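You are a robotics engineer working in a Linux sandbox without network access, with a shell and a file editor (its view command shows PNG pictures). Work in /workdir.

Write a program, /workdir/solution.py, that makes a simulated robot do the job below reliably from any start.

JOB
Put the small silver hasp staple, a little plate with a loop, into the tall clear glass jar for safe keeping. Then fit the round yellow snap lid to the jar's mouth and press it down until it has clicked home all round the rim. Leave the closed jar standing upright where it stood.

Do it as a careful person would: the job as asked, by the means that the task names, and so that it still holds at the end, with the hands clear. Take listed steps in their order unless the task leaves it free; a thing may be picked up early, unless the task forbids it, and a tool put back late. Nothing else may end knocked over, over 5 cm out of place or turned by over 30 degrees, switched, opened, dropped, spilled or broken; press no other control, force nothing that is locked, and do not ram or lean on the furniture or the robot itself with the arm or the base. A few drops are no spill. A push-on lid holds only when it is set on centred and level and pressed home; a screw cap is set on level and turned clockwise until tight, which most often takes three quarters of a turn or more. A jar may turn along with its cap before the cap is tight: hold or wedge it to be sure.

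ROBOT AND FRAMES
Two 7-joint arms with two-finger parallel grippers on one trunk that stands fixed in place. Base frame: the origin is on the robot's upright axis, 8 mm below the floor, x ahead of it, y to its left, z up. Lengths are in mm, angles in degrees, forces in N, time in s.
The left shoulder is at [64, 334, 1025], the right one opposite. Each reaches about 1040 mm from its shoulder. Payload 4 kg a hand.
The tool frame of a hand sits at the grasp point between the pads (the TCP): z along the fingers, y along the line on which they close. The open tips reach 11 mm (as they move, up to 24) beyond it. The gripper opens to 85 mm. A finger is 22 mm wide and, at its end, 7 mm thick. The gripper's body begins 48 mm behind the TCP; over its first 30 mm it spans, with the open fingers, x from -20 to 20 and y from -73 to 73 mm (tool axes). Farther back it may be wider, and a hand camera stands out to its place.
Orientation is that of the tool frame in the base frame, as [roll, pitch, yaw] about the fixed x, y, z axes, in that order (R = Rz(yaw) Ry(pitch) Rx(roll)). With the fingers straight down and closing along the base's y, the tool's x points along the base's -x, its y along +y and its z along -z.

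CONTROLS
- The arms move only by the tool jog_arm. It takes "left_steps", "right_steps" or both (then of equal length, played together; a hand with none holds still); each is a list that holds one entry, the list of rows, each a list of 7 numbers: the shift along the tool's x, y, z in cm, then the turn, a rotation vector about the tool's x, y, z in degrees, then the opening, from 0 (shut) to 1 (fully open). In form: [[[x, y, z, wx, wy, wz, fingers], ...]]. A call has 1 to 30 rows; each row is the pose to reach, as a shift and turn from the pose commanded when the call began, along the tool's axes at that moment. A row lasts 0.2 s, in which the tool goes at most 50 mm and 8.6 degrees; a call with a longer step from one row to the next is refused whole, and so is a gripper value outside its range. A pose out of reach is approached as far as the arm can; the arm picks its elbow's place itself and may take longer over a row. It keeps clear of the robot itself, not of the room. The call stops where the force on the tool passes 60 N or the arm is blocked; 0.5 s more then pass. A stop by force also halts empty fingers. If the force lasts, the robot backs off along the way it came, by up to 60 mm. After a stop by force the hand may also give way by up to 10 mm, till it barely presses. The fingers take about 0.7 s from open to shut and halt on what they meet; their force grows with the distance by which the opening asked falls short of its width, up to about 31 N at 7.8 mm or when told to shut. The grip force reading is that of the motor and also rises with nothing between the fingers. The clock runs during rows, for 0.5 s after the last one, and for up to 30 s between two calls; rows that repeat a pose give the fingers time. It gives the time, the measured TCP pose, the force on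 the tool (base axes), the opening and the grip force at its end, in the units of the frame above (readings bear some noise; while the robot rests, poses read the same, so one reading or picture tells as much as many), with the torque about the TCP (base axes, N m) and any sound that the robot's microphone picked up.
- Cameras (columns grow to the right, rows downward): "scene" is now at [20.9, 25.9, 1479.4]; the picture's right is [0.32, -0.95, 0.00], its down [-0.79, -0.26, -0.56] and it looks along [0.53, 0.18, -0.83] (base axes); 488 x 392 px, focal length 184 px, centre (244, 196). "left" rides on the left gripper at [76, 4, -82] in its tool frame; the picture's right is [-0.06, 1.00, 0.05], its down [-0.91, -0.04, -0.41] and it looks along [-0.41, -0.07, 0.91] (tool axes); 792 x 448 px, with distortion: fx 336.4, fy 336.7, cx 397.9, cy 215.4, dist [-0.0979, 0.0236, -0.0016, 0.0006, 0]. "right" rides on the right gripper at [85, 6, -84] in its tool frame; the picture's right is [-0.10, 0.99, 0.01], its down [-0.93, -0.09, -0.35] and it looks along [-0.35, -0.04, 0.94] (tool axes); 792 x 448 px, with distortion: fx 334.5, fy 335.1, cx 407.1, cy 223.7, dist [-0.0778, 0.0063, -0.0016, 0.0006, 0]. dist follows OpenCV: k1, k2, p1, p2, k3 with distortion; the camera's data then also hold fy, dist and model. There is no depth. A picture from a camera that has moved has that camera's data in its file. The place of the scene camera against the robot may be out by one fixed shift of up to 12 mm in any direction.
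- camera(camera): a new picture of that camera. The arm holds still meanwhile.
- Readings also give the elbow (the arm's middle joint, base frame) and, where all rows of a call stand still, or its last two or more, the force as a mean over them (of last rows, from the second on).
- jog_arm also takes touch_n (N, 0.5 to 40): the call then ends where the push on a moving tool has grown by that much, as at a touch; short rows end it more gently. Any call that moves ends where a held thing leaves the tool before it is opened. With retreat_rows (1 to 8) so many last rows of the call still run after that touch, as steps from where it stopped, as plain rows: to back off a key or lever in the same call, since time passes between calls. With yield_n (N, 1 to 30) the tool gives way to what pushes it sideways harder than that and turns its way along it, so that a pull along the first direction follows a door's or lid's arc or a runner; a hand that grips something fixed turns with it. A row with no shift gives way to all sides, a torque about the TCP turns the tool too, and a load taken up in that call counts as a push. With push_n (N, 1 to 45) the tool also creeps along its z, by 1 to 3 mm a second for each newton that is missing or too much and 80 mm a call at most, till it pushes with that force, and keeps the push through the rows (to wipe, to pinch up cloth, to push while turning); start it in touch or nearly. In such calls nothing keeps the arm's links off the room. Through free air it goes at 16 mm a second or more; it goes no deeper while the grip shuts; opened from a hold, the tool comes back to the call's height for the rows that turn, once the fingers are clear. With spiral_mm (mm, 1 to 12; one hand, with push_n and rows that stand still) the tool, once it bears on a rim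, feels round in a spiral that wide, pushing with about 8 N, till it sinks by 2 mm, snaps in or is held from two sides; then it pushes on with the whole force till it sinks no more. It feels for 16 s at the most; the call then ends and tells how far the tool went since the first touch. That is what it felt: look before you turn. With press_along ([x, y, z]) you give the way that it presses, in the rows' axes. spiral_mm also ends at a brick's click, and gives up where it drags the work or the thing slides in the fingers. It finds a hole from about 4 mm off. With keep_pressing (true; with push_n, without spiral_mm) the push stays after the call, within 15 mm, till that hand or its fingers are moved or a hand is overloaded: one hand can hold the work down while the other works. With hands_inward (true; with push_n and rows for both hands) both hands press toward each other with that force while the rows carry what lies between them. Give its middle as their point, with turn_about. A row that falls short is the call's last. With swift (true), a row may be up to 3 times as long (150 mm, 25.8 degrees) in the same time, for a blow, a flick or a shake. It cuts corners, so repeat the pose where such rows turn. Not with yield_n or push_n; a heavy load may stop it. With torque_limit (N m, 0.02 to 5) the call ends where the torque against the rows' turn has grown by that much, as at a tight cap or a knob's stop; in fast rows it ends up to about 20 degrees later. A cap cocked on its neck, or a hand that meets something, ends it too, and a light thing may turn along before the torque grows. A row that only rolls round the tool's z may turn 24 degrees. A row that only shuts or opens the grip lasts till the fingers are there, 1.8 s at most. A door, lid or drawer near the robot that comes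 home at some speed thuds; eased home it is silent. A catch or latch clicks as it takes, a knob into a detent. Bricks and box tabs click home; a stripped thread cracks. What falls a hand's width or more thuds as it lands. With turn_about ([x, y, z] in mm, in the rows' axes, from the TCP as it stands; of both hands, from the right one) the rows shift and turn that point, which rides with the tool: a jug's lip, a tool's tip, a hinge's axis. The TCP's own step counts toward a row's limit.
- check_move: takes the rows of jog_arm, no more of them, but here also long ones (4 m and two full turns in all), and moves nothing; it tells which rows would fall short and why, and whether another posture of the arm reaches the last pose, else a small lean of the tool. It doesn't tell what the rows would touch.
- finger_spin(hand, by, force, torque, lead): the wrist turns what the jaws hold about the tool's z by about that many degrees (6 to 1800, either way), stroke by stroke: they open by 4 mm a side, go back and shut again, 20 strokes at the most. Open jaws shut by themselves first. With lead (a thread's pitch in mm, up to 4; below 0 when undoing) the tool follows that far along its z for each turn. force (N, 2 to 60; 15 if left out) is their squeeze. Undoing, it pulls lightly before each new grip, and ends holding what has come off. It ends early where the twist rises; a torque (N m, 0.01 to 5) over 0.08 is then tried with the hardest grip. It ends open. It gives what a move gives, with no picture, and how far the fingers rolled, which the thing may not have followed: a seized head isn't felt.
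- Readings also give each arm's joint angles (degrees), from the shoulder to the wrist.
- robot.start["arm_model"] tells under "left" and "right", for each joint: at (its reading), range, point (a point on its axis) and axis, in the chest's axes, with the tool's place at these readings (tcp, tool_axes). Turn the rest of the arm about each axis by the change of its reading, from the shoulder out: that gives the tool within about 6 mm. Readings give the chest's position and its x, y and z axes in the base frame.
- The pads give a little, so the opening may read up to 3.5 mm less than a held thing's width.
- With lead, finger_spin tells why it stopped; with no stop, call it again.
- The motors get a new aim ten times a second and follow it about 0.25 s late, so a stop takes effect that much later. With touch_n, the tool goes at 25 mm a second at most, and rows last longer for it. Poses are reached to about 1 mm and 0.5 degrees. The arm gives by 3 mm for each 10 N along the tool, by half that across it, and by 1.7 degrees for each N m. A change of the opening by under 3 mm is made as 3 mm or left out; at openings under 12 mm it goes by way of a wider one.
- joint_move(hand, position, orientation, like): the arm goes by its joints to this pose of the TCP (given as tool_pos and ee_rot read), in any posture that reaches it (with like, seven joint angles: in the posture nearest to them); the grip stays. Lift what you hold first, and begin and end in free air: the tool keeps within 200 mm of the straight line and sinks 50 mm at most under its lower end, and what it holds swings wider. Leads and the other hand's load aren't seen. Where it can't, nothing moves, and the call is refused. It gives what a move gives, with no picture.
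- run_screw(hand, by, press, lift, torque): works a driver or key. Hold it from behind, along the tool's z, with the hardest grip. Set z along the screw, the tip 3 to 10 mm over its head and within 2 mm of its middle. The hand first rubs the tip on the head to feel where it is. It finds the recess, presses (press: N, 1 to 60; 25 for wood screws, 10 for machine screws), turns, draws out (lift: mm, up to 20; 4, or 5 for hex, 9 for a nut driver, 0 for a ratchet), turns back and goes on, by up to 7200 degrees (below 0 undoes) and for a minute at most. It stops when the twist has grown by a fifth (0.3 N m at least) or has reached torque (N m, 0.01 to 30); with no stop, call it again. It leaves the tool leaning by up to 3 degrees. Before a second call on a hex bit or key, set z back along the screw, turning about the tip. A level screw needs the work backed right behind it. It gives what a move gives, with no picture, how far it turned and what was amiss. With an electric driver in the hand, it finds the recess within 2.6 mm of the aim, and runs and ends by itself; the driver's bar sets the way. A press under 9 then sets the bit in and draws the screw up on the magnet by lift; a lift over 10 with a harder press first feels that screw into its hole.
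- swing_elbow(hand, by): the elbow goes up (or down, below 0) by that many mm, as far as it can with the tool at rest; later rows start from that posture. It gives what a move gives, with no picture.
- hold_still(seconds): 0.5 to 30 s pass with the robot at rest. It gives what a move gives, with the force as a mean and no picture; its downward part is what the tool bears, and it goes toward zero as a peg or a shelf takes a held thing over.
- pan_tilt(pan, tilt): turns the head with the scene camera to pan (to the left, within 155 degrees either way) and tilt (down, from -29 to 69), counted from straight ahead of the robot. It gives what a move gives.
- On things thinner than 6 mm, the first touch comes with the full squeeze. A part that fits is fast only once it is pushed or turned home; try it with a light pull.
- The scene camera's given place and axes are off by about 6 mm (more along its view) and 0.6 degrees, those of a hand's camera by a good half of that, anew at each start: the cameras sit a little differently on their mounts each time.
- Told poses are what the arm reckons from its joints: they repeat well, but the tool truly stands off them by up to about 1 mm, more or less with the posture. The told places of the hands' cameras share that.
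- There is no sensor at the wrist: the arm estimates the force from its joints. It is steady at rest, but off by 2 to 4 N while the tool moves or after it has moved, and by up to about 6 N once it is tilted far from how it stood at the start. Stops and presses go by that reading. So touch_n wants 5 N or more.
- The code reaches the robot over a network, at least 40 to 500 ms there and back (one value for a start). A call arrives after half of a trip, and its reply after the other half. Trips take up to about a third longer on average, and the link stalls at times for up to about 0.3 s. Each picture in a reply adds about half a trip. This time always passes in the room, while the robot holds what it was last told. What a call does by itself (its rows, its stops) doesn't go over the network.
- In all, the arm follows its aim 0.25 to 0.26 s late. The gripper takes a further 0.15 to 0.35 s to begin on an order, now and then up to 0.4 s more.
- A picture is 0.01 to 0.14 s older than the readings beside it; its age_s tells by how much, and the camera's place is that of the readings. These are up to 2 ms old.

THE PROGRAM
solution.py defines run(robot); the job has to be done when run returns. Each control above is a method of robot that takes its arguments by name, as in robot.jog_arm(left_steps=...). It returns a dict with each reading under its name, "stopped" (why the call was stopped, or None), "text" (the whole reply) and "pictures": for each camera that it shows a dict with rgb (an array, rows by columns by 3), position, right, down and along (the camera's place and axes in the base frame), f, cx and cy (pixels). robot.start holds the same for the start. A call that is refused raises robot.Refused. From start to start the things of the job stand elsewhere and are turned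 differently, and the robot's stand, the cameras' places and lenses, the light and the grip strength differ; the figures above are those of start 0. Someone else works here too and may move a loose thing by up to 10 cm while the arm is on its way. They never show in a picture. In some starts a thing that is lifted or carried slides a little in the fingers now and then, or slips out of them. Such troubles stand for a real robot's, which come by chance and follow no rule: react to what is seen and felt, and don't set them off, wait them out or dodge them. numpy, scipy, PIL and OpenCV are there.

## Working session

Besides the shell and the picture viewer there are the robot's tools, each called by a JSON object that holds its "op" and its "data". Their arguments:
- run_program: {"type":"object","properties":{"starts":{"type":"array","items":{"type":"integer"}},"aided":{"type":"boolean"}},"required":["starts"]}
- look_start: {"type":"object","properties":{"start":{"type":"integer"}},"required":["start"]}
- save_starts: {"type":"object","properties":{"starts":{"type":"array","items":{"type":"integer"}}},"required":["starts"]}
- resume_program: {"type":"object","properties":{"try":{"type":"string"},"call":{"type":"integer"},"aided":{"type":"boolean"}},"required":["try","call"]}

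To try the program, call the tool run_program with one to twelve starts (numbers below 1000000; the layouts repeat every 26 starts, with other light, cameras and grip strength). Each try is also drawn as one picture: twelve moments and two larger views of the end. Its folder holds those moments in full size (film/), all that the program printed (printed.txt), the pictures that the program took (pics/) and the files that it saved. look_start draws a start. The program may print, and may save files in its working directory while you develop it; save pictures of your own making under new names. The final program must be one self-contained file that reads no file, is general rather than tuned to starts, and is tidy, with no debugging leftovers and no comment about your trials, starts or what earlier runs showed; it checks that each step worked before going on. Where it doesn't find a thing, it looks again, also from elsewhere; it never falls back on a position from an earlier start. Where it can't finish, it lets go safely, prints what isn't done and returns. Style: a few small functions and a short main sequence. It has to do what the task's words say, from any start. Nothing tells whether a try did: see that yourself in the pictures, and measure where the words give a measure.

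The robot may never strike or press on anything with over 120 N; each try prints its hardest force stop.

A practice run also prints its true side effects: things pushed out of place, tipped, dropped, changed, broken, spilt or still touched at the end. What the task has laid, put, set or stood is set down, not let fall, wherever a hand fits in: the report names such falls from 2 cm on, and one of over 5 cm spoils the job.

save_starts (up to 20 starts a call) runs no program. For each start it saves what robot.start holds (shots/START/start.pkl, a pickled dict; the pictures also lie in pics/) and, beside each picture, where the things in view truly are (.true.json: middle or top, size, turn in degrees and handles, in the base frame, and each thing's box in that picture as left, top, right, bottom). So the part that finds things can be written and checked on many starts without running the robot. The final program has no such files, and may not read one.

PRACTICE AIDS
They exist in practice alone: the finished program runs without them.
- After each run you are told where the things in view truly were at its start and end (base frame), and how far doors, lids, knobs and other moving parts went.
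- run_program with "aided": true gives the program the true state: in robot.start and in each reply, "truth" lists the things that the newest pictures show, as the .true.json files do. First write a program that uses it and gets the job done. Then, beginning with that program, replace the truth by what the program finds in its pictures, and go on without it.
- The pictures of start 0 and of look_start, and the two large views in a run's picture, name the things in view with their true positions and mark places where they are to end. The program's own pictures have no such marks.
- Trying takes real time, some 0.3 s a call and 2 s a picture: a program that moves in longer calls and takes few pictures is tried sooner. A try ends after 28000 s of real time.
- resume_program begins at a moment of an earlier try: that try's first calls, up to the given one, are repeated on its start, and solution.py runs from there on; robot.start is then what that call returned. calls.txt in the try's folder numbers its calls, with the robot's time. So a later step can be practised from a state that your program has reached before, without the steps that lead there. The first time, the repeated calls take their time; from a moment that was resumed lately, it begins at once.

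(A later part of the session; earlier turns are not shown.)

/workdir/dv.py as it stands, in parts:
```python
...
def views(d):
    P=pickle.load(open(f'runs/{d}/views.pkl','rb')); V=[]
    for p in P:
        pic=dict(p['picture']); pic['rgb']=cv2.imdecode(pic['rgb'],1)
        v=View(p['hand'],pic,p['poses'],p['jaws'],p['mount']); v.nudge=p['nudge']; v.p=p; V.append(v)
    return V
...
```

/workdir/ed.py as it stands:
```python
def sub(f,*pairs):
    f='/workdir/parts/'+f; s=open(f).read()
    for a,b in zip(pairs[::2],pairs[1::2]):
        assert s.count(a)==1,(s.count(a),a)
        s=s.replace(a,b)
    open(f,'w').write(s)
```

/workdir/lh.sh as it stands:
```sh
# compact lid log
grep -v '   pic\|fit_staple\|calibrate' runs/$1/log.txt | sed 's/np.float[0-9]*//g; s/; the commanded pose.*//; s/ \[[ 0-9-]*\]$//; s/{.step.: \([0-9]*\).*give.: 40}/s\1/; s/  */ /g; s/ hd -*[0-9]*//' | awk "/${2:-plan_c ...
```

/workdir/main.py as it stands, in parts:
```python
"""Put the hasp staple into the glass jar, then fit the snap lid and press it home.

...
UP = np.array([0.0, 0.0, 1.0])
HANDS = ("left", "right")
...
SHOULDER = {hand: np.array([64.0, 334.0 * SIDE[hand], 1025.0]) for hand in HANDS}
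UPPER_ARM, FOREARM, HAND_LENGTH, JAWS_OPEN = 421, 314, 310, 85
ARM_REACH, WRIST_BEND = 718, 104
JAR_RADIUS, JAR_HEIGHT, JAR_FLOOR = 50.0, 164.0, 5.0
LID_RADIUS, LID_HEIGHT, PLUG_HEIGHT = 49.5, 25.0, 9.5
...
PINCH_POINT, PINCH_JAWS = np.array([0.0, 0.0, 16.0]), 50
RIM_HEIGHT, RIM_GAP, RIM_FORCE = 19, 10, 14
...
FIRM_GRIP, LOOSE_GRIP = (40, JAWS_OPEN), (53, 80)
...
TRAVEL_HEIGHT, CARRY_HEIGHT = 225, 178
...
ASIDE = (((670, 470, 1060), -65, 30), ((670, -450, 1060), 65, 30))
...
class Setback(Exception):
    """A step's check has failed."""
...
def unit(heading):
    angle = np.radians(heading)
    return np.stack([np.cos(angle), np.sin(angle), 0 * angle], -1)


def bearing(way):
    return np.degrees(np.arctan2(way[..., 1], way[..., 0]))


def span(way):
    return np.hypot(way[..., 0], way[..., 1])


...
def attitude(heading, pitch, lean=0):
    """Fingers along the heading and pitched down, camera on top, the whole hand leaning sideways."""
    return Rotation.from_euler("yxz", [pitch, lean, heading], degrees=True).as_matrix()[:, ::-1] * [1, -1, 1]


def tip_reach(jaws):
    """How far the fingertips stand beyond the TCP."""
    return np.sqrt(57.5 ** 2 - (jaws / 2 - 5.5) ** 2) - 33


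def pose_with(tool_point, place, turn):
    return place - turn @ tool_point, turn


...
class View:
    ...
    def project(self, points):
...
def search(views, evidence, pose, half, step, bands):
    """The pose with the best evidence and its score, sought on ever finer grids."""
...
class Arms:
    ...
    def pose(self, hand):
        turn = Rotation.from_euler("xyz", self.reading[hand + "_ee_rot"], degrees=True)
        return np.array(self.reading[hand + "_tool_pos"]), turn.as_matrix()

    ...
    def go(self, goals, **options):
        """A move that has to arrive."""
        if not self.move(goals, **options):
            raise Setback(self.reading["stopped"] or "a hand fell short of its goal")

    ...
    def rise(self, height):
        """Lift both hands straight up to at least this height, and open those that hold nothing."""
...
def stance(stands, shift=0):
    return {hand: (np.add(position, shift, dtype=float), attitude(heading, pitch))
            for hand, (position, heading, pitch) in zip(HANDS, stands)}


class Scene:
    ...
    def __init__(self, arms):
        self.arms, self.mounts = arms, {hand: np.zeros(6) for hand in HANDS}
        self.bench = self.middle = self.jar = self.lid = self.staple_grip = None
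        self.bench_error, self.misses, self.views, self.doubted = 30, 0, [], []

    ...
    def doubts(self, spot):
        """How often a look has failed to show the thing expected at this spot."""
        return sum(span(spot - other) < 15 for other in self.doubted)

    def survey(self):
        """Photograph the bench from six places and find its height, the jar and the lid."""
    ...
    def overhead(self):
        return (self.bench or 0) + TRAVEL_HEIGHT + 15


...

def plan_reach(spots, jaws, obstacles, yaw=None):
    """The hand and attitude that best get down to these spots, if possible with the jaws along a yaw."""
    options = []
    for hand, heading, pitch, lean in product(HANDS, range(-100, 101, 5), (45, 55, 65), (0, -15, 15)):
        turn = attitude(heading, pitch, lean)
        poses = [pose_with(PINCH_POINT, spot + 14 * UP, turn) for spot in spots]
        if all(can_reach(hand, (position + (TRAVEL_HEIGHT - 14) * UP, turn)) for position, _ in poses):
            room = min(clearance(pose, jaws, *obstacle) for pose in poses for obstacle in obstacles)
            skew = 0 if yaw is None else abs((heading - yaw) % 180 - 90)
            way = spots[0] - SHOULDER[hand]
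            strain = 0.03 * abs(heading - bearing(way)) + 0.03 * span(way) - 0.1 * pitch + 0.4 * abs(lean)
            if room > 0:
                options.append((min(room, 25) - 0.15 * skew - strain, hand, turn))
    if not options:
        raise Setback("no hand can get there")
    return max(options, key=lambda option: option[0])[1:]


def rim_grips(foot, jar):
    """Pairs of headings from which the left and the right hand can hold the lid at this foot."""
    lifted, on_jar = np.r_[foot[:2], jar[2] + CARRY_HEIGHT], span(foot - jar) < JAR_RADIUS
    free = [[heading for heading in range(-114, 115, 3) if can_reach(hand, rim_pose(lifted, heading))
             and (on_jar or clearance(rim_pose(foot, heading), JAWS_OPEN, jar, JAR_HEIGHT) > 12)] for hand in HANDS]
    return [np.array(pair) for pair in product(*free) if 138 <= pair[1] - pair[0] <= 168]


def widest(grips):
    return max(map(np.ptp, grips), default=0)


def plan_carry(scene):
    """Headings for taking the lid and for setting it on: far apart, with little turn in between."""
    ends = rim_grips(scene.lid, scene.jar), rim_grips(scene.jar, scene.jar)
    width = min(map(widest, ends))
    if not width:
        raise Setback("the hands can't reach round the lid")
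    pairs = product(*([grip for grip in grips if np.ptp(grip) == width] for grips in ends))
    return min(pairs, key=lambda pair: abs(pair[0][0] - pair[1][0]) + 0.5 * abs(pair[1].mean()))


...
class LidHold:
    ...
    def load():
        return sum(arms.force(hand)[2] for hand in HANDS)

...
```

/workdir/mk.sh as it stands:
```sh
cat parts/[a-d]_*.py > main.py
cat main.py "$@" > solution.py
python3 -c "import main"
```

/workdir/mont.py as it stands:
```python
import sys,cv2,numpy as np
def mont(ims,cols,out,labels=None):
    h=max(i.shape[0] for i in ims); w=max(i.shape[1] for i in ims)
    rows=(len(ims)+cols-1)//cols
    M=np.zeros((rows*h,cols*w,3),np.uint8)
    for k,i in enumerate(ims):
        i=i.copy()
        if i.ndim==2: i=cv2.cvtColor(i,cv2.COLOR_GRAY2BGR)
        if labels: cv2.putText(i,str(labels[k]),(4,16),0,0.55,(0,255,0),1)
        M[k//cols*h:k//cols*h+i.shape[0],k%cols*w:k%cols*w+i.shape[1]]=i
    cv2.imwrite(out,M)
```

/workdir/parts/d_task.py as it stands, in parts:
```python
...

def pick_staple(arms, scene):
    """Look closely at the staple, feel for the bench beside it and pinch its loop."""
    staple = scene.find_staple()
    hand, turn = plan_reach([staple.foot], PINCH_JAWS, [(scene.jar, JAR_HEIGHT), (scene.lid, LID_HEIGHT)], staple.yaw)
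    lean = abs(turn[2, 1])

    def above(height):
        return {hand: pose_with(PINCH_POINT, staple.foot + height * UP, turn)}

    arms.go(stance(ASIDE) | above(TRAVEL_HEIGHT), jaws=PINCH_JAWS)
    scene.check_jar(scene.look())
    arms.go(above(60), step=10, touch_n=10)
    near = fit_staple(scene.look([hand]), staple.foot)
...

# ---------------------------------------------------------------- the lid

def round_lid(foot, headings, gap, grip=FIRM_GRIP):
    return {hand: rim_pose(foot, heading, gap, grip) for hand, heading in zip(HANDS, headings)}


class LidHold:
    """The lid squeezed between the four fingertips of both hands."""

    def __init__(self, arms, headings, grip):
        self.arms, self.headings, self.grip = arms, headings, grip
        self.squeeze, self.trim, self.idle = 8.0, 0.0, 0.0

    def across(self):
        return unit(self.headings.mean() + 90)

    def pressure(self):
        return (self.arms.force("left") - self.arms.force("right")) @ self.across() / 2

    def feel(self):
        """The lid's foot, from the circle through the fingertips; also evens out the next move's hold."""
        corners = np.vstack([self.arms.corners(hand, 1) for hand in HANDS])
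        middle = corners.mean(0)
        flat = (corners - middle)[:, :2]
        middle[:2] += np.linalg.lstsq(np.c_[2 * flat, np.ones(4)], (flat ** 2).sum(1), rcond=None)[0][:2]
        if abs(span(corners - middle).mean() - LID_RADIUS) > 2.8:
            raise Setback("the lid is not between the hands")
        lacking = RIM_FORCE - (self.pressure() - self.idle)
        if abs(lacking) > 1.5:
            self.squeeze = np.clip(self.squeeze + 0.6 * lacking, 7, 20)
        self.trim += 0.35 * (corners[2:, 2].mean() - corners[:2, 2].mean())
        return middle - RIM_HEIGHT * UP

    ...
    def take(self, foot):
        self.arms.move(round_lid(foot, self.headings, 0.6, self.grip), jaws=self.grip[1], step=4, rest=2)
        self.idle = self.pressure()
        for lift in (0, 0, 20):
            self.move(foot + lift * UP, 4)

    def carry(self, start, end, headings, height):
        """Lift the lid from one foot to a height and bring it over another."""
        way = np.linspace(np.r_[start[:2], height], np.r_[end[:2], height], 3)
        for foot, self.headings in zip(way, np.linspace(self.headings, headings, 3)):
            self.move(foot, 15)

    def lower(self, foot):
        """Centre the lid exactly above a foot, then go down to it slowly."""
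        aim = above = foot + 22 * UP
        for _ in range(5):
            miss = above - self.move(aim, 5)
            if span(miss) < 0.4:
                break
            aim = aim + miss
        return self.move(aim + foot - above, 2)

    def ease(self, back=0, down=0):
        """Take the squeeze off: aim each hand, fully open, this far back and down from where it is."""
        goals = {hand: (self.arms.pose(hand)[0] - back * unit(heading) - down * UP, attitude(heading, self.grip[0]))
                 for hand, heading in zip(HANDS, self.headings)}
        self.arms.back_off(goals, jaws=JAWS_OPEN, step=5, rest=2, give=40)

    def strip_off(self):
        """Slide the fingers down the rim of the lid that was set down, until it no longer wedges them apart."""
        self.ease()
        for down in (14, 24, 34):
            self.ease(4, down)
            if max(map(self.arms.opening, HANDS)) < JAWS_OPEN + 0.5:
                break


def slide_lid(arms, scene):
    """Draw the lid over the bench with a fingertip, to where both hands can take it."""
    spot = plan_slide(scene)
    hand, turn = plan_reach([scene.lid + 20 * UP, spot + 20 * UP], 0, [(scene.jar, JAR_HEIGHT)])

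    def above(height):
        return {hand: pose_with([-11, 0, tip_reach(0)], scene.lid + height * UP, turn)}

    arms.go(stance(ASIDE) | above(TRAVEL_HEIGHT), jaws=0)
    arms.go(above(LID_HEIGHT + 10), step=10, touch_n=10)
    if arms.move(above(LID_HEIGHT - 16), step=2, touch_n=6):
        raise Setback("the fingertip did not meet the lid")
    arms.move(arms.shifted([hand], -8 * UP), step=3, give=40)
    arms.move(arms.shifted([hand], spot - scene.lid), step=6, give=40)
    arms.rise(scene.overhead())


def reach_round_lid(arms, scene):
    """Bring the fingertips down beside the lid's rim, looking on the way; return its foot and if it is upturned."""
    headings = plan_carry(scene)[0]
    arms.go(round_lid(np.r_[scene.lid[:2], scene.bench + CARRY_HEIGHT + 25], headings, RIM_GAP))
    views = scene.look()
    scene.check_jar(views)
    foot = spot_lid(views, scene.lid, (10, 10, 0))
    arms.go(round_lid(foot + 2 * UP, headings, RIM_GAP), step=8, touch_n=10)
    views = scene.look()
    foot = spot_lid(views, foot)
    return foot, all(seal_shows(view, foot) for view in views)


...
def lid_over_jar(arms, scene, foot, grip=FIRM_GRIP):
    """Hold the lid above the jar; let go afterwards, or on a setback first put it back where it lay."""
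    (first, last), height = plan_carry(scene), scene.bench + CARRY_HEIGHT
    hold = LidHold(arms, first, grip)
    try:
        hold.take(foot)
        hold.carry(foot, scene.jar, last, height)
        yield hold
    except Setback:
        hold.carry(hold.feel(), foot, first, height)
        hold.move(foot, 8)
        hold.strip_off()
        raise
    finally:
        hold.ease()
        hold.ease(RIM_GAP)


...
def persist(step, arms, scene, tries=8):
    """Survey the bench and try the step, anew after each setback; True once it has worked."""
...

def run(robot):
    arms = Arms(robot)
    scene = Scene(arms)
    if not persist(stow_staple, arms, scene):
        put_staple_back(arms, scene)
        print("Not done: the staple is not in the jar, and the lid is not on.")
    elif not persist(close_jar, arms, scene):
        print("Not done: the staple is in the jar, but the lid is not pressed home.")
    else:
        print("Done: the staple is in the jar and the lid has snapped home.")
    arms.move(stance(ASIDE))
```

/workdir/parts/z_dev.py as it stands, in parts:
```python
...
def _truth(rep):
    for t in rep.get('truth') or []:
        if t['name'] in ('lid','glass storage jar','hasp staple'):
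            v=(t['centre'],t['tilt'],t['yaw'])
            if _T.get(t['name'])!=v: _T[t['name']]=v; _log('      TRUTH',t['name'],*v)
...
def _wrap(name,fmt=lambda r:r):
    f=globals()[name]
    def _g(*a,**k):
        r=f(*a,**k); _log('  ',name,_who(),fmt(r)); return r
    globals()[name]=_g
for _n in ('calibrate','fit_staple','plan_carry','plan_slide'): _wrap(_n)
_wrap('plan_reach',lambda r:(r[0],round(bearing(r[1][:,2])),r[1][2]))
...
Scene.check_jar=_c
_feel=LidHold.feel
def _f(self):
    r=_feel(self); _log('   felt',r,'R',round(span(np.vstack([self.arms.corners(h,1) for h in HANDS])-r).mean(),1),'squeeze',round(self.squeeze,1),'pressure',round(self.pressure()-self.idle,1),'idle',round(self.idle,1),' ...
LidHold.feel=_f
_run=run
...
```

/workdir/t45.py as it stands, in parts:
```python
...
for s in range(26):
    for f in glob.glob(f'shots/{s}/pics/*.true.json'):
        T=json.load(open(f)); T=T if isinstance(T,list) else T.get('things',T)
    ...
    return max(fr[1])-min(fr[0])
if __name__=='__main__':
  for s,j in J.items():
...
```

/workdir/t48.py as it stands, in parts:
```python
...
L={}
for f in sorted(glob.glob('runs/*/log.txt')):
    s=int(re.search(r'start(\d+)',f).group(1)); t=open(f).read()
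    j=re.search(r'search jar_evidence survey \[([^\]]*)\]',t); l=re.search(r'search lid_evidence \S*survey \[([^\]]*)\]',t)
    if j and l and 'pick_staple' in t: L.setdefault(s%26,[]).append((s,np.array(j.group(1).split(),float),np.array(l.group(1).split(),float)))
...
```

```bash
cd /workdir && cat > t50.py <<'E'
import main,json,glob,pickle
from main import *
S={}
for s in range(26):
    for f in glob.glob(f'shots/{s}/pics/*.true.json'):
        T=json.load(open(f)); T=T if isinstance(T,list) else T.get('things',T)
        for t in T:
            if t['name']=='glass storage jar': S.setdefault(s,{})['j']=np.array(t['centre'])-82*UP
            if t['name']=='hasp staple': S.setdefault(s,{})['s']=np.array(t['centre'])-11*UP
old=main.hand_balls
def balls2(pose, jaws):
    half, tip = jaws / 2, tip_reach(jaws)
    one_side = [*((x, half + y, tip - z, r) for x in (-5, 5) for y, z, r in ((2, 5, 7), (4, 19, 8), (7, 34, 11))), (0, half / 2 + 30, tip - 55, 18),
                (0, half / 4 + 44, -65, 20), (88, 0, -95, 26), (58, 30, -155, 22), (-35, 0, -82, 24),
                *((0, 0, z, 47) for z in range(-115, -HAND_LENGTH, -38))]
    balls = np.array([(x, y * side, z, r) for x, y, z, r in one_side for side in (-1, 1)])
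    return pose[0] + balls[:, :3] @ pose[1].T, balls[:, 3]
class F:
    def __init__(s,b,H,pitches,leans,jaws,up,reach=718):
        s.T=np.array([attitude(h,p,l) for h in range(-H,H+1,5) for p in pitches for l in leans]); s.up=up; s.reach=reach
        m,s.r=b((np.zeros(3),np.eye(3)),jaws); s.M=np.einsum('nij,kj->nki',s.T,m-PINCH_POINT)+14*UP
        s.ok=(s.M[:,12 if b is balls2 else 4:,2]-s.r[12 if b is balls2 else 4:]).min(1)>2
    def __call__(s,jar,spot):
        good=np.zeros(len(s.T),bool)
        for hand in HANDS:
            z=s.T[:,:,2]; arm=spot+s.up*UP-(HAND_LENGTH+16)*z-SHOULDER[hand]; L=np.linalg.norm(arm,axis=1)
            a=np.degrees(np.arccos(np.clip((arm*z).sum(1)/L,-1,1))-np.arccos(np.clip((L**2+FOREARM**2-UPPER_ARM**2)/(2*L*FOREARM),-1,1)))
            good|=(L<s.reach)&(a<WRIST_BEND)
        good&=s.ok
        if not good.any(): return False
        M=s.M[good]+spot-jar
        return ((np.hypot(span(M)-48,np.maximum(M[...,2]-164,0))-s.r-2).min(1)>0).any()
V=dict(now=F(old,100,(45,55,65),(0,-15,15),50,225),
       low=F(old,120,(45,55,65),(0,-15,15),50,60),
       pitch=F(old,120,(30,37,45,55,65,75,85),(0,-15,15),50,225),
       both=F(old,120,(30,37,45,55,65,75,85),(0,-15,15),50,60),
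       jaws=F(balls2,120,(30,37,45,55,65,75,85),(0,-15,15),30,60),
       lean30hi=F(balls2,120,(30,37,45,55,65,75,85),(0,-15,15,-30,30),30,225),
       lean30=F(balls2,120,(30,37,45,55,65,75,85),(0,-15,15,-30,30),30,60),
       lean45=F(balls2,120,(30,37,45,55,65,75,85),(0,-15,15,-30,30,-45,45),30,60))
if __name__=='__main__':
  rng=np.random.default_rng(0); tot={k:[] for k in V}; tot2={k:[] for k in V}
  for k,d in S.items():
    if len(d)<2: print('no',k); continue
    j,s=d['j'],d['s']; s[2]=j[2]
    P=s+rng.uniform(50,100,(120,1))*unit(rng.uniform(0,360,120)); P=P[span(P-j)>74]
    Q=s+rng.uniform(0,1,(120,1))**2*(j-s)+rng.normal(0,80,(120,3))*[1,1,0]; Q=Q[span(Q-j)>63]
    row=[]
    for n,f in V.items():
        tot[n].append(np.mean([not f(j,p) for p in P])); tot2[n].append(np.mean([not f(j,p) for p in Q])); row.append(round(100*tot[n][-1]))
    if row[0]: print(k,j[:2],s[:2],row)
  print({n:round(100*float(np.mean(v)),1) for n,v in tot.items()}); print({n:round(100*float(np.mean(v)),1) for n,v in tot2.items()})
E
python3 t50.py
```

```text
0 [607. 160.] [734. 145.] [4, 2, 2, 1, 0, 0, 0, 0]
7 [715.  57.] [813.  90.] [13, 6, 6, 3, 0, 0, 0, 0]
13 [ 763. -179.] [872.  35.] [7, 0, 0, 0, 0, 0, 0, 0]
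15 [775.  97.] [834.  14.] [23, 11, 8, 8, 6, 7, 6, 6]
17 [697. 202.] [825. 279.] [10, 8, 5, 4, 3, 2, 1, 0]
18 [752. -78.] [751.   5.] [2, 1, 1, 0, 0, 0, 0, 0]
25 [ 688. -102.] [784. -13.] [12, 9, 4, 3, 1, 2, 1, 0]
{'now': 2.7, 'low': 1.4, 'pitch': 1.0, 'both': 0.7, 'jaws': 0.4, 'lean30hi': 0.4, 'lean30': 0.3, 'lean45': 0.2}
{'now': 6.7, 'low': 4.8, 'pitch': 3.5, 'both': 3.0, 'jaws': 2.4, 'lean30hi': 2.3, 'lean30': 2.0, 'lean45': 1.6}
```

```bash
cd /workdir && cat > t51.py <<'E'
from t50 import *
PP=range(35,86,10)
V=dict(a=F(old,120,PP,(0,-15,15),32,225),
       b=F(balls2,120,PP,(0,-15,15),32,225),
       c=F(old,120,PP,(0,-15,15,-25,25),32,225),
       d=F(balls2,120,PP,(0,-15,15,-25,25),32,225),
       e=F(old,120,PP,(0,-15,15,-25,25),32,170),
       f=F(balls2,120,PP,(0,-15,15,-25,25),32,170),
       g=F(old,100,PP,(0,-15,15,-25,25),32,225),)
rng=np.random.default_rng(0); tot={k:[] for k in V}; tot2={k:[] for k in V}
for k,d in S.items():
    j,s=d['j'],d['s']; s[2]=j[2]
    P=s+rng.uniform(50,100,(120,1))*unit(rng.uniform(0,360,120)); P=P[span(P-j)>74]
    Q=s+rng.uniform(0,1,(120,1))**2*(j-s)+rng.normal(0,80,(120,3))*[1,1,0]; Q=Q[span(Q-j)>63]
    for n,f in V.items():
        tot[n].append(np.mean([not f(j,p) for p in P])); tot2[n].append(np.mean([not f(j,p) for p in Q]))
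print({n:round(100*float(np.mean(v)),1) for n,v in tot.items()}); print({n:round(100*float(np.mean(v)),1) for n,v in tot2.items()})
print({n:bool(f(np.array([688,-102,781.]),np.array([766,-101,781.]))) for n,f in V.items()})
E
python3 t51.py
```

```text
{'a': 0.8, 'b': 0.7, 'c': 0.6, 'd': 0.6, 'e': 0.5, 'f': 0.5, 'g': 0.7}
{'a': 3.5, 'b': 3.4, 'c': 3.0, 'd': 2.9, 'e': 2.6, 'f': 2.7, 'g': 3.1}
{'a': False, 'b': False, 'c': False, 'd': False, 'e': False, 'f': False, 'g': False}
```

```bash
cd /workdir && cat > /tmp/edit3.py <<'E'
import sys,re; sys.path.insert(0,'/workdir')
from ed import sub
s=open('/workdir/parts/c_robot.py').read()
i=s.index('def plan_carry(scene):')
s=s[:i]+'''def plan_carry(scene, start, end):
    """Headings for taking a round thing and for setting it down: far apart, with little turn in between."""
    ends = rim_grips(start, scene.jar), rim_grips(end, end)
    width = min(map(widest, ends))
    if not width:
        raise Setback("the hands can't reach round it")
    pairs = product(*([grip for grip in grips if np.ptp(grip) == width] for grips in ends))
    return min(pairs, key=lambda pair: abs(pair[0][0] - pair[1][0]) + 0.5 * abs(pair[1].mean()))


def free_places(scene, foot, others):
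    """Places on the bench, the nearest first, to which a round thing can go without meeting the others."""
    inward, edge = scene.front_edge()
    for distance, heading in product(range(30, 211, 15), range(0, 360, 15)):
        place = foot + distance * unit(heading)
        passings = [span(np.linspace(foot, place, 20) - other) for other in others]
        if (place @ inward > min(edge + 60, foot @ inward - 1)
                and all(passing.min() >= min(passing[0], 2.4 * JAR_RADIUS) for passing in passings)):
            yield place


def plan_slide(scene):
    """Start, end, hand and attitude of a fingertip's push that takes the lid to where both hands get round it."""
    for place in free_places(scene, scene.lid, [scene.jar]):
        if widest(rim_grips(place, scene.jar)) >= 162:
            way = unit(bearing(place - scene.lid))
            path = np.linspace(scene.lid - (LID_RADIUS + 26) * way, place - LID_RADIUS * way, 3)
            with suppress(Setback):
                return path[0], path[-1], *plan_reach(path, 0, [(scene.jar, JAR_HEIGHT)], bearing(way), margin=6)
    raise Setback("the lid can't be pushed to a better place")


def plan_room(scene, spot):
    """The nearest place for the jar that lets a hand get at this spot."""
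    for place in free_places(scene, scene.jar, [scene.lid, spot]):
        with suppress(Setback):
            plan_carry(scene, scene.jar, place)
            plan_reach([spot], PINCH_JAWS, [(place, JAR_HEIGHT), (scene.lid, LID_HEIGHT)], margin=10)
            return place
    raise Setback("the jar can't be set out of the way")


'''
open('/workdir/parts/c_robot.py','w').write(s)
sub('c_robot.py',
"def plan_reach(spots, jaws, obstacles, yaw=None):","def plan_reach(spots, jaws, obstacles, yaw=0, margin=0):",
"range(-100, 101, 5), (45, 55, 65), (0, -15, 15))","range(-120, 121, 5), range(35, 86, 10), (0, -15, 15))",
"skew = 0 if yaw is None else abs((heading - yaw) % 180 - 90)\n            way = spots[0] - SHOULDER[hand]\n",
"skew, way = abs((heading - yaw) % 180 - 90), spots[0] - SHOULDER[hand]\n",
"0.03 * span(way) - 0.1 * pitch + 0.4 * abs(lean)","0.03 * span(way) + ((pitch - 62) / 11) ** 2 + 0.4 * abs(lean)",
"if room > 0:","if room > margin:",
"self.jar = self.lid = self.staple_grip = None","self.jar = self.jar_home = self.lid = self.staple_grip = None")
s=open('/workdir/parts/d_task.py').read()
a=s.index('# ---------------------------------------------------------------- the lid')
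b=s.index('def slide_lid(')
c=s.index('def reach_round_lid(')
hold=s[a:b]
hold=hold.replace('- the lid\n','- carrying with both hands\n').replace('class LidHold:\n    """The lid squeezed','class Hold:\n    """The lid, or the equally wide jar, squeezed')
hold=hold.replace('''"""The lid's foot, from''','''"""The thing's foot, from''').replace('"the lid is not between the hands"','"nothing is between the hands"')
hold=hold.replace('Lift the lid from','Lift the thing from').replace('Centre the lid exactly','Centre the thing exactly').replace('down the rim of the lid that was set down','down the side of what was set down')
hold+='''def shift_jar(arms, scene, place):
    """Take the jar by its wall and set it down at another place."""
    (first, last), wall = plan_carry(scene, scene.jar, place), 100 * UP
    scene.jar_home = scene.jar if scene.jar_home is None else scene.jar_home
    arms.go(round_lid(scene.jar + (CARRY_HEIGHT + 25) * UP, first, RIM_GAP))
    arms.go(round_lid(scene.jar + wall, first, RIM_GAP), step=8, touch_n=7)
    hold = Hold(arms, first, FIRM_GRIP)
    try:
        hold.take(scene.jar + wall)
        hold.carry(scene.jar, place, last, scene.bench + wall[2] + 17)
        hold.lower(place + wall - 5 * UP)
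    finally:
        hold.strip_off()
        hold.ease(RIM_GAP)
    arms.rise(scene.overhead())
    scene.survey()
    if span(scene.jar - place) > 8:
        raise Setback("the jar does not stand where it was set")


'''
slide='''# ---------------------------------------------------------------- the lid

def slide_lid(arms, scene):
    """Push the lid over the bench with the shut fingers, to where both hands can take it."""
    start, end, hand, turn = plan_slide(scene)

    def above(spot, height):
        return {hand: pose_with(PINCH_POINT, spot + height * UP, turn)}

    arms.go(stance(ASIDE) | above(start, TRAVEL_HEIGHT), jaws=0)
    arms.go(above(start, 20), step=10, touch_n=8)
    arms.go(above(end, 20), step=8, touch_n=10)
    arms.go(above(end - 8 * unit(bearing(end - start)), 20))
    arms.rise(scene.overhead())
    scene.survey()


'''
s=hold+s[:a]+slide+s[c:]
s=s.replace('LidHold(','Hold(').replace('plan_carry(scene)','plan_carry(scene, scene.lid, scene.jar)')
s=re.sub(r'(?<!reach_)round_lid\(','both_round(',s)
open('/workdir/parts/d_task.py','w').write(s)
sub('d_task.py',
'''        slide_lid(arms, scene)
        scene.survey()
''','''        slide_lid(arms, scene)
''',
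'''def pick_staple(arms, scene):''','''def get_at(arms, scene, staple):
    """The hand and attitude for the staple; where the jar bars the way, it is first set aside."""
    with suppress(Setback):
        return plan_reach([staple.foot], PINCH_JAWS, [(scene.jar, JAR_HEIGHT), (scene.lid, LID_HEIGHT)], staple.yaw)
    scene.doubted.append(staple.foot)
    if scene.doubts(staple.foot) > 1:
        shift_jar(arms, scene, plan_room(scene, staple.foot))
    return plan_reach([staple.foot], PINCH_JAWS, [(scene.jar, JAR_HEIGHT), (scene.lid, LID_HEIGHT)], staple.yaw)


def pick_staple(arms, scene):''',
'''    hand, turn = plan_reach([staple.foot], PINCH_JAWS, [(scene.jar, JAR_HEIGHT), (scene.lid, LID_HEIGHT)], staple.yaw)
    lean''','''    hand, turn = get_at(arms, scene, staple)
    lean''',
'''def run(robot):''','''def return_jar(arms, scene):
    shift_jar(arms, scene, scene.jar_home)


def run(robot):''',
'''    elif not persist(close_jar''','''    elif scene.jar_home is not None and not persist(return_jar, arms, scene):
        print("Not done: the staple is in the jar, but the jar is not back in its place, and the lid is not on.")
    elif not persist(close_jar''')
sub('z_dev.py',"_feel=LidHold.feel","_feel=Hold.feel","LidHold.feel=_f","Hold.feel=_f","'plan_carry','plan_slide'): _wrap(_n)","'plan_carry','plan_room'): _wrap(_n)\n_wrap('plan_slide',lambda r:r[:3])")
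E
python3 /tmp/edit3.py && sh mk.sh parts/z_dev.py && awk 'length>120' main.py; cat > t52.py <<'E'
import time
from main import *
class Sc:
    def front_edge(s): return unit(0.),s.edge
for j,l in (([715,57],[800,-156]),([590,-30],[651,-198]),([759,13],[743,-124]),([763,-178],[772,-332]),([688,-102],[697,-238]),([845,18],[800,-80]),([700,0],[800,-30]),([700,0],[930,-300])):
    s=Sc(); s.jar=np.r_[j,780.]; s.lid=np.r_[l,780.]; s.edge=520; t=time.time()
    try:
        a,b,h,T=plan_slide(s); print(j,l,a.round(),b.round(),'dir',round(bearing(b-a)),'len',round(span(b-a))-26,h,round(bearing(T[:,2])),T[2].round(2),round(time.time()-t,1))
    except Setback as e: print(j,l,e,time.time()-t)
for j,l,p in (([688,-102],[697,-238],[766,-101]),([775,97],[708,-268],[860,80]),([797,238],[687,-133],[880,250]),([845,18],[713,-258],[930,30]),([700,0],[713,-258],[1100,30])):
    s=Sc(); s.jar=np.r_[j,780.]; s.lid=np.r_[l,780.]; s.edge=520; t=time.time()
    try: print(j,p,plan_room(s,np.r_[p,780.]).round(),round(time.time()-t,1))
    except Setback as e: print(e,time.time()-t)
E
python3 t52.py
```

```text
[715, 57] [800, -156] [ 876. -156.  780.] [ 744. -156.  780.] dir 180 len 105 right 40 [ 0.57  0.   -0.82] 1.3
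[590, -30] [651, -198] [ 576. -198.  780.] [ 646. -198.  780.] dir 0 len 45 right 90 [ 0.42  0.   -0.91] 0.4
[759, 13] [743, -124] [ 818. -124.  780.] [ 732. -124.  780.] dir 180 len 60 right 60 [ 0.57 -0.   -0.82] 0.5
[763, -178] [772, -332] [ 845. -312.  780.] [ 733. -342.  780.] dir -165 len 90 right 50 [ 0.57 -0.   -0.82] 0.8
[688, -102] [697, -238] [ 772. -238.  780.] [ 672. -238.  780.] dir 180 len 75 right 75 [ 0.57 -0.   -0.82] 0.6
[845, 18] [800, -80] [876. -80. 780.] [790. -80. 780.] dir 180 len 60 right 55 [ 0.71 -0.   -0.71] 0.4
[700, 0] [800, -30] the lid can't be pushed to a better place 1.348418951034546
[700, 0] [930, -300] the lid can't be pushed to a better place 2.188645124435425
[688, -102] [766, -101] [ 658. -102.  780.] 0.6
[775, 97] [860, 80] [775. 142. 780.] 1.1
[797, 238] [880, 250] [754. 226. 780.] 1.5
[845, 18] [930, 30] [787.   2. 780.] 2.0
the jar can't be set out of the way 15.53390383720398
```

```bash
cd /workdir && python3 - <<'E'
from ed import sub
sub('c_robot.py',"bearing(way), margin=6)","bearing(way), margin=10)")
sub('d_task.py',
'''    start, end, hand, turn = plan_slide(scene)

    def above(spot, height):
        return {hand: pose_with(PINCH_POINT, spot + height * UP, turn)}
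''','''    start, end, hand, turn = plan_slide(scene)
    way, across = unit(bearing(end - start) + np.array([0, 90]))
    leading_edge = turn @ (np.sign(way @ turn) * [16, 7, 0])

    def above(spot, height):
        return {hand: pose_with(PINCH_POINT, spot + height * UP - (leading_edge @ across) * across, turn)}
''',"end - 8 * unit(bearing(end - start))","end - 8 * way")
E
sh mk.sh parts/z_dev.py; cat > t53.py <<'E'
import re,glob
from main import *
from multiprocessing import Pool
L={}
for f in sorted(glob.glob('runs/*/log.txt')):
    s=int(re.search(r'start(\d+)',f).group(1)); t=open(f).read()
    j=re.search(r'search jar_evidence survey \[([^\]]*)\]',t); ls=[np.array(x.split(),float) for x,sc in re.findall(r'search lid_evidence \S*(?:survey|reach_round_lid) \[([^\]]*)\] ([0-9.]+)',t.split('slide_lid')[0].split('take/')[0]) if float(sc)>0.4]
    if j and ls and 'pick_staple' in t:
        L[s%26]=(np.array(j.group(1).split(),float),ls[0])
        if span(np.array(ls)-ls[0]).max()>15: print('lid moved',f,ls[0],ls[-1])
class Sc:
    def front_edge(s): return unit(0.),530
def job(a):
    s=Sc(); s.jar,s.lid=a
    if widest(rim_grips(s.lid,s.jar))>=147: return 0
    try: plan_slide(s); return 1
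    except Setback: return 2
rng=np.random.default_rng(0); A=[]
for k,(j,l) in L.items():
    P=l+rng.uniform(50,100,(20,1))*unit(rng.uniform(0,360,20)); A+=[(j,p) for p in P if span(p-j)>108 and p[0]>575]
with Pool(4) as p: R=np.array(p.map(job,A))
print(np.bincount(R)); print([(A[i][0][:2].round().tolist(),A[i][1][:2].round().tolist()) for i in np.where(R==2)[0]])
E
python3 t53.py
```

```text
lid moved runs/023_start44/log.txt [ 685.62 -290.62  782.13] [ 772.19 -266.25  785.06]
[285 135]
[]
```

{"op": "run_program", "data": {"starts": [117,129], "aided": true}}

```text
start 117: the program ran to its end; ended at 368 s after 139 calls; force stops 0; side effects: none; picture: runs/050_start117/film.png
truly, at the start (base frame, mm): hasp staple middle [872.0, 35.0, 791.0], turned -174.0 degrees; glass storage jar middle [763.0, -179.0, 862.0], turned -79.0 degrees
truly, at the end (base frame, mm): hasp staple middle [778.0, -190.0, 796.0], turned -127.0 degrees; glass storage jar middle [764.0, -179.0, 862.0], turned -79.0 degrees; lid middle [764.0, -179.0, 947.0], turned -68.0 degrees; small tin middle [780.0, 631.0, 810.0], turned -96.0 degrees; steel backing bar middle [960.0, 397.0, 794.0], turned -96.0 degrees; sheet offcut middle [858.0, -746.0, 785.0], turned -104.0 degrees
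truly, parts that move: kitchen scale tare button slides from 0 (shut) to 2 (open) mm: -0 at the start, -0 to -0 on the way, -0 at the end; hinge leaf turns from 0 (shut) to -180 (open) degrees: 0 at the start, 0 to 0 on the way, 0 at the end; hinge leaf turns from 0 (shut) to -180 (open) degrees: -87.9 at the start, -87.9 to -87.9 on the way, -87.9 at the end; left drawer slides from 0 (shut) to 330 (open) mm: 0 at the start, 0 to 0 on the way, 0 at the end; hinge leaf turns from 0 (shut) to -180 (open) degrees: 0 at the start, -87.9 to 0 on the way, -87.9 at the end; hinge leaf turns from 0 (shut) to -180 (open) degrees: 0 at the start, 0 to 0 on the way, 0 at the end; hinge leaf turns from 0 (shut) to -180 (open) degrees: 0 at the start, 0 to 0 on the way, 0 at the end; hinge leaf turns from 0 (shut) to -180 (open) degrees: 0 at the start, 0 to 0 on the way, 0 at the end
stow_staple: the fingers came up without the staple
Done: the staple is in the jar and the lid has snapped home.

start 129: the program ran to its end; ended at 312 s after 110 calls; force stops 0; side effects: none; picture: runs/050_start129/film.png
truly, at the start (base frame, mm): hasp staple middle [784.0, -13.0, 792.0], turned -166.0 degrees; glass storage jar middle [688.0, -102.0, 863.0], turned 80.0 degrees
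truly, at the end (base frame, mm): hasp staple middle [694.0, -108.0, 797.0], turned -126.0 degrees; glass storage jar middle [688.0, -103.0, 863.0], turned 80.0 degrees; steel backing bar middle [894.0, 479.0, 794.0], turned -96.0 degrees; small tin middle [714.0, 713.0, 811.0], turned -96.0 degrees; lid middle [688.0, -103.0, 949.0], turned -69.0 degrees; spare bolt guide middle [936.0, -554.0, 786.0], turned -21.0 degrees; front bolt guide middle [959.0, -588.0, 830.0], slid to 41.4 (shut 29.0, open 85.0); rivet snap middle [892.0, -651.0, 796.0], turned 143.0 degrees; rivet middle [960.0, -440.0, 784.0], turned -91.0 degrees; spare bolt guide middle [965.0, -512.0, 787.0], turned 0.0 degrees; spare bolt guide middle [984.0, -577.0, 819.0], turned -17.0 degrees; sliding bolt middle [988.0, -633.0, 835.0], turned 163.0 degrees; ball-pein hammer middle [926.0, -487.0, 794.0], turned 33.0 degrees; sliding bolt middle [999.0, -625.0, 813.0], turned 92.0 degrees; rivet middle [1005.0, -478.0, 784.0], turned 51.0 degrees; rear bolt guide middle [999.0, -561.0, 790.0], slid to -72.1 (shut -85.0, open -21.0)
truly, parts that move: hinge leaf turns from 0 (shut) to -180 (open) degrees: 0 at the start, 0 to 0 on the way, 0 at the end; hinge leaf turns from 0 (shut) to -180 (open) degrees: 0 at the start, 0 to 0 on the way, 0 at the end; front bolt guide slides from 29 (shut) to 85 (open) mm: 41.4 at the start, 29 to 41.4 on the way, 41.4 at the end; hinge leaf turns from 0 (shut) to -180 (open) degrees: -86.6 at the start, -86.6 to -86.6 on the way, -86.6 at the end; hinge leaf turns from 0 (shut) to -180 (open) degrees: 0 at the start, 0 to 0 on the way, 0 at the end; left drawer slides from 0 (shut) to 330 (open) mm: 0 at the start, 0 to 0 on the way, 0 at the end; rear bolt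 guide slides from -85 (shut) to -21 (open) mm: -72.1 at the start, -72.1 to -72.1 on the way, -72.1 at the end; hinge leaf turns from 0 (shut) to -180 (open) degrees: -19.1 at the start, -19.1 to -19.1 on the way, -19.1 at the end
Done: the staple is in the jar and the lid has snapped home.
```

```bash
cd /workdir && for s in 117 129; do sh lh.sh 050_start$s 'plan_slide' 14 | grep -v 'rise' | cut -c1-170; done; sed -n 20,30p runs/049_start129/calls.txt | cut -c1-80
```

```text
 plan_reach plan_slide/slide_lid ('right', 50, array([ 0.57, -0. , -0.82]))
 plan_slide slide_lid/fit_lid/close_jar (array([ 846.36, -313.9 , 780.28]), array([ 734.32, -343.92, 780.28]), 'right')
236.0 slide_lid/fit_lid {'jaws': 0} True  | err [ 0.3 -0.6 0.4] F [1.5, -0.3, -2.6] op 0.0 | err [-0.2 0.4 0.2] F [2.2, 1.1, 0.2] op 0.0
244.7 slide_lid/fit_lid {'step': 10, 'touch_n': 8} True  | err [ 0.1 -0.2 -0.6] F [1.3, 1.1, 1.2] op 0.0
249.9 slide_lid/fit_lid {'step': 8, 'touch_n': 10} True  | err [-0.3 -0.2 0. ] F [1.8, 0.8, -1.4] op 0.0
250.6 slide_lid/fit_lid {} True  | err [ 0.2 -0. -0.8] F [1.4, 0.0, -0.2] op 0.0
 TRUTH lid [670.0, -361.0, 793.0] 0 -65.0
 search jar_evidence survey/slide_lid/fit_lid [ 764.69 -179.06 779.97] 0.79
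 search lid_evidence match_lid/survey/slide_lid [ 672.5 -361.56 779.97] 0.56
 search lid_evidence match_lid/survey/slide_lid [ 795.62 -175.94 919.84] 0.1
 plan_carry reach_round_lid/fit_lid/close_jar (array([-78, 90]), array([-81, 87]))

 plan_reach plan_slide/slide_lid ('right', 85, array([ 0.71, -0. , -0.71]))
 plan_slide slide_lid/fit_lid/close_jar (array([ 750.89, -186.61, 781.23]), array([ 679.47, -258.03, 781.23]), 'right')
167.9 slide_lid/fit_lid {'jaws': 0} True  | err [-0.3 -0.4 0.2] F [-0.5, 0.5, 1.5] op 0.0 | err [-0.2 -0.2 0.7] F [1.1, 1.6, 4.3] op 0.0
176.8 slide_lid/fit_lid {'step': 10, 'touch_n': 8} True  | err [-0.4 0.1 -0.1] F [0.2, 0.8, 4.3] op 0.0
181.6 slide_lid/fit_lid {'step': 8, 'touch_n': 10} True  | err [-0.1 0.1 -0. ] F [1.1, 1.7, 4.1] op 0.0
182.5 slide_lid/fit_lid {} True  | err [ 0.1 -0.4 -0.1] F [0.9, 0.9, 3.1] op 0.0
 TRUTH lid [654.0, -323.0, 794.0] 0 -69.0
 search jar_evidence survey/slide_lid/fit_lid [ 688.44 -101.88 781.44] 0.65
 search lid_evidence match_lid/survey/slide_lid [ 655.31 -323.44 781.44] 0.7
 search lid_evidence match_lid/survey/slide_lid [706.56 -71.88 937.25] 0.08
 plan_carry reach_round_lid/fit_lid/close_jar (array([-69, 99]), array([-69, 99]))
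20 80.5 s camera
21 84.0 s jog_arm
22 85.6 s jog_arm
23 93.0 s joint_move
24 101.8 s joint_move
25 102.8 s jog_arm
26 103.0 s camera
27 103.4 s camera
28 111.8 s joint_move
29 120.8 s joint_move
30 121.8 s jog_arm
```

{"op": "resume_program", "data": {"try": "049_start129", "call": 22, "aided": true}}

```text
start 129: the program ran to its end; ended at 750 s after 206 calls; force stops 0; side effects: none; picture: runs/051_start129/film.png
truly, at the start (base frame, mm): hasp staple middle [784.0, -13.0, 792.0], turned -166.0 degrees; glass storage jar middle [688.0, -102.0, 863.0], turned 80.0 degrees
truly, at the end (base frame, mm): hasp staple middle [766.0, -101.0, 792.0], turned -167.0 degrees; glass storage jar middle [688.0, -102.0, 863.0], turned 80.0 degrees; lid middle [696.0, -239.0, 794.0], turned -101.0 degrees; steel backing bar middle [894.0, 479.0, 794.0], turned -96.0 degrees; old punched disc middle [854.0, 344.0, 782.0], turned -57.0 degrees; small tin middle [714.0, 713.0, 811.0], turned -96.0 degrees; punched disc middle [862.0, 336.0, 782.0], turned -7.0 degrees; old punched disc middle [870.0, 348.0, 782.0], turned -91.0 degrees; punched disc middle [881.0, 349.0, 782.0], turned -67.0 degrees; punched disc middle [880.0, 334.0, 782.0], turned -84.0 degrees; punched disc middle [874.0, 319.0, 782.0], turned -84.0 degrees; punched disc middle [844.0, 285.0, 782.0], turned -53.0 degrees; punched disc middle [890.0, 342.0, 782.0], turned -65.0 degrees; old punched disc middle [899.0, 349.0, 782.0], turned -79.0 degrees; old punched disc middle [839.0, 271.0, 782.0], turned -59.0 degrees; punched disc middle [887.0, 318.0, 782.0], turned -65.0 degrees
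truly, parts that move: hinge leaf turns from 0 (shut) to -180 (open) degrees: 0 at the start, 0 to 0 on the way, 0 at the end; front bolt guide slides from 29 (shut) to 85 (open) mm: 41.4 at the start, 29 to 41.4 on the way, 41.4 at the end; hinge leaf turns from 0 (shut) to -180 (open) degrees: -86.6 at the start, -86.6 to -86.6 on the way, -86.6 at the end; hinge leaf turns from 0 (shut) to -180 (open) degrees: -19.1 at the start, -19.1 to -19.1 on the way, -19.1 at the end; hinge leaf turns from 0 (shut) to -180 (open) degrees: 0 at the start, 0 to 0 on the way, 0 at the end; hinge leaf turns from 0 (shut) to -180 (open) degrees: 0 at the start, 0 to 0 on the way, 0 at the end; hinge leaf turns from 0 (shut) to -180 (open) degrees: 0 at the start, 0 to 0 on the way, 0 at the end; hinge leaf turns from 0 (shut) to -180 (open) degrees: 0 at the start, 0 to 0 on the way, 0 at the end
stow_staple: no hand can get there
stow_staple: the fingers came up without the staple
stow_staple: the fingers came up without the staple
stow_staple: the fingers came up without the staple
stow_staple: the fingers came up without the staple
stow_staple: the fingers came up without the staple
stow_staple: the fingers came up without the staple
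stow_staple: the fingers came up without the staple
Not done: the staple is not in the jar, and the lid is not on.
```

```bash
cd /workdir && grep -v 'unfold\|^      [lr] \|   pic' runs/051_start129/log.txt | sed 's/np.float[0-9]*//g; s/  */ /g' | cut -c1-170 | head -56; cat dv.py
```

```text
 TRUTH hasp staple [766.0, -101.0, 792.0] 0 -167.0
 TRUTH glass storage jar [688.0, -102.0, 863.0] 0 80.0
 TRUTH lid [696.0, -239.0, 794.0] 0 -101.0
 calibrate survey 782.8628994433884
 calibrate survey 782.7568618218072
 search jar_evidence survey [ 688.44 -102.19 782.76] 0.66
 search lid_evidence match_lid/survey [ 697.19 -240.31 782.76] 0.75
 search lid_evidence match_lid/survey [710. -75.94 935.76] 0.09
 fit_staple staple_in_jar/stow_staple Staple(score=(0.13737652), foot=array([718.94, -88.69, 787.76]), yaw=(-21.0))
 metal_glints find_staple/pick_staple/stow_staple [7.77 7.48 7.44 6.13 6.03 5.78]
 fit_staple find_staple/pick_staple/stow_staple Staple(score=(0.47772637), foot=array([916. , 334.5 , 782.76]), yaw=(36.0))
 fit_staple find_staple/pick_staple/stow_staple Staple(score=(0.21324484), foot=array([878.5 , 434. , 782.76]), yaw=(108.0))
 fit_staple find_staple/pick_staple/stow_staple Staple(score=(0.46928653), foot=array([ 766.5 , -101. , 782.76]), yaw=(15.0))
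 fit_staple find_staple/pick_staple/stow_staple Staple(score=(0.45048624), foot=array([947. , 241.5 , 782.76]), yaw=(66.0))
 fit_staple find_staple/pick_staple/stow_staple Staple(score=(0.32090825), foot=array([ 972. , -448.5 , 782.76]), yaw=(6.0))
 fit_staple find_staple/pick_staple/stow_staple Staple(score=(0.18291746), foot=array([941. , 153.5 , 782.76]), yaw=(-36.0))
145.2 back_off/rise {'step': 20} True 
 calibrate survey 782.7810978776812
 calibrate survey 782.7671489672445
 search jar_evidence survey [ 688.44 -102.19 782.77] 0.66
 search lid_evidence match_lid/survey [ 697.5 -240. 782.77] 0.76
 search lid_evidence match_lid/survey [707.5 -74.69 936.7 ] 0.09
 fit_staple staple_in_jar/stow_staple Staple(score=(0.13725159), foot=array([718.44, -92.69, 787.77]), yaw=(24.0))
 metal_glints find_staple/pick_staple/stow_staple [7.99 7.65 7.25 6.17 6.13 5.57]
 fit_staple find_staple/pick_staple/stow_staple Staple(score=(0.47822806), foot=array([915.5 , 334.5 , 782.77]), yaw=(36.0))
 fit_staple find_staple/pick_staple/stow_staple Staple(score=(0.46284357), foot=array([ 766.5 , -100.5 , 782.77]), yaw=(12.0))
 fit_staple find_staple/pick_staple/stow_staple Staple(score=(0.20540473), foot=array([881.5 , 430.5 , 782.77]), yaw=(132.0))
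 fit_staple find_staple/pick_staple/stow_staple Staple(score=(0.4218169), foot=array([946. , 242. , 782.77]), yaw=(66.0))
 fit_staple find_staple/pick_staple/stow_staple Staple(score=(0.28299445), foot=array([ 968. , -453. , 782.77]), yaw=(90.0))
 fit_staple find_staple/pick_staple/stow_staple Staple(score=(0.1826007), foot=array([939. , 154.5 , 782.77]), yaw=(-57.0))
 plan_reach get_at/pick_staple/stow_staple ('left', -35, array([ 0.71, -0. , -0.71]))
203.1 pick_staple/stow_staple {'jaws': 50} True 
 check_jar [0.95 1.03]
211.2 pick_staple/stow_staple {'step': 10, 'touch_n': 10} True 
 fit_staple pick_staple/stow_staple Staple(score=(0.45263565), foot=array([920.5 , 337.5 , 782.77]), yaw=(-18.0))
213.8 pick_staple/stow_staple {'step': 10, 'touch_n': 8} True 
217.5 pick_staple/stow_staple {'step': 2, 'touch_n': 6} False stopped in row 14 (left hand): the force on the tool changed by as much as was asked; the commanded pose now
218.4 pick_staple/stow_staple {} True 
220.7 pick_staple/stow_staple {'jaws': 0, 'rest': 2} True 
224.3 back_off/rise {'step': 20} True 
226.3 rise/pick_staple/stow_staple {'jaws': 85} True 
227.2 back_off/rise {'step': 20} True 
 calibrate survey 781.0434269324985
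 calibrate survey 781.2014647704391
 search jar_evidence survey [ 688.12 -101.88 781.2 ] 0.66
 search lid_evidence match_lid/survey [ 697.19 -239.69 781.2 ] 0.76
 search lid_evidence match_lid/survey [707.19 -74.38 934.83] 0.09
 fit_staple staple_in_jar/stow_staple Staple(score=(0.1365897), foot=array([718.62, -92.88, 786.2 ]), yaw=(30.0))
 metal_glints find_staple/pick_staple/stow_staple [7.94 7.67 7.59 6.19 6.07 5.66]
 fit_staple find_staple/pick_staple/stow_staple Staple(score=(0.4875422), foot=array([915.5, 334.5, 781.2]), yaw=(33.0))
 fit_staple find_staple/pick_staple/stow_staple Staple(score=(0.45983765), foot=array([ 766. , -100.5, 781.2]), yaw=(9.0))
 fit_staple find_staple/pick_staple/stow_staple Staple(score=(0.2032005), foot=array([880. , 430. , 781.2]), yaw=(120.0))
 fit_staple find_staple/pick_staple/stow_staple Staple(score=(0.44541058), foot=array([946.5, 240.5, 781.2]), yaw=(63.0))
 fit_staple find_staple/pick_staple/stow_staple Staple(score=(0.30709332), foot=array([ 971. , -447.5, 781.2]), yaw=(18.0))
 fit_staple find_staple/pick_staple/stow_staple Staple(score=(0.19041832), foot=array([940. , 153. , 781.2]), yaw=(-33.0))
 plan_reach get_at/pick_staple/stow_staple ('left', -35, array([ 0.71, -0. , -0.71]))
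import pickle,glob,time,sys
from main import *
from mont import mont
np.set_printoptions(precision=2,suppress=True,linewidth=220)
def views(d):
    P=pickle.load(open(f'runs/{d}/views.pkl','rb')); V=[]
    for p in P:
        pic=dict(p['picture']); pic['rgb']=cv2.imdecode(pic['rgb'],1)
        v=View(p['hand'],pic,p['poses'],p['jaws'],p['mount']); v.nudge=p['nudge']; v.p=p; V.append(v)
    return V
def show(V,cols=3,k=0.66,marks=None):
    ims=[]
    for v in V:
        im=v.picture['rgb'][...,::-1].copy()
        if marks is not None:
            for u in v.project(np.array(marks)): cv2.circle(im,u.round().astype(int).tolist(),1,(0,0,255),-1)
        ims.append(cv2.resize(im,None,fx=k,fy=k,interpolation=cv2.INTER_AREA))
    mont(ims,cols,'tmp/a.png')
```

```bash
cd /workdir && python3 - <<'E'
from dv import *
V=views('051_start129')
near=[v for v in V if v.p['who'].startswith('pick_staple')][2]
def crop(v,p,h=45):
    u=v.project(np.array(p)).round().astype(int); im=cv2.copyMakeBorder(v.picture['rgb'][...,::-1],400,400,400,400,0); u=np.clip(u,-300,[1100,740])+400
    return cv2.resize(im[u[1]-h:u[1]+h,u[0]-h:u[0]+h],(200,200),interpolation=cv2.INTER_CUBIC)
ims=[crop(v,p,30) for p in ([916,334,782],[947,241,782],[766,-101,782]) for v in V[:6]]+[crop(near,[916,334,782],110)]
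mont(ims,6,'tmp/a.png')
E
cat runs/*/log.txt | grep 'fit_staple pick_staple' | grep -o 'float32([0-9.]*' | cut -c9-12 | sort -n | tr '\n' ' '
```

```text
0.12 0.12 0.13 0.13 0.13 0.13 0.14 0.15 0.15 0.15 0.17 0.18 0.25 0.27 0.33 0.38 0.42 0.43 0.43 0.43 0.45 0.45 0.46 0.47 0.51 0.51 0.52 0.52 0.52 0.53 0.54 0.55 0.55 0.56 0.56 0.56 0.58 0.58 0.59 0.60 0.60 0.60 0.61 0.61 0.62 0.62 0.63 0.63 0.64 0.65 0.65 0.65 0.66 0.66 0.67 0.69 0.69 0.71 0.71 0.71 0.72 0.72 0.73 0.73 0.74 0.74 0.75 0.75 0.75 0.75 0.76 0.76 0.76 0.77 0.77 0.78 0.78 0.79 0.80 0.80 0.80 0.81 0.81 0.81 0.83 0.83 0.84 0.84 0.84 0.84 0.84 0.84 0.85 0.86 0.86 0.86 0.86 0.86 0.86 0.86 0.86 0.86 0.86 0.86 0.86 0.86 0.86 0.86 
```

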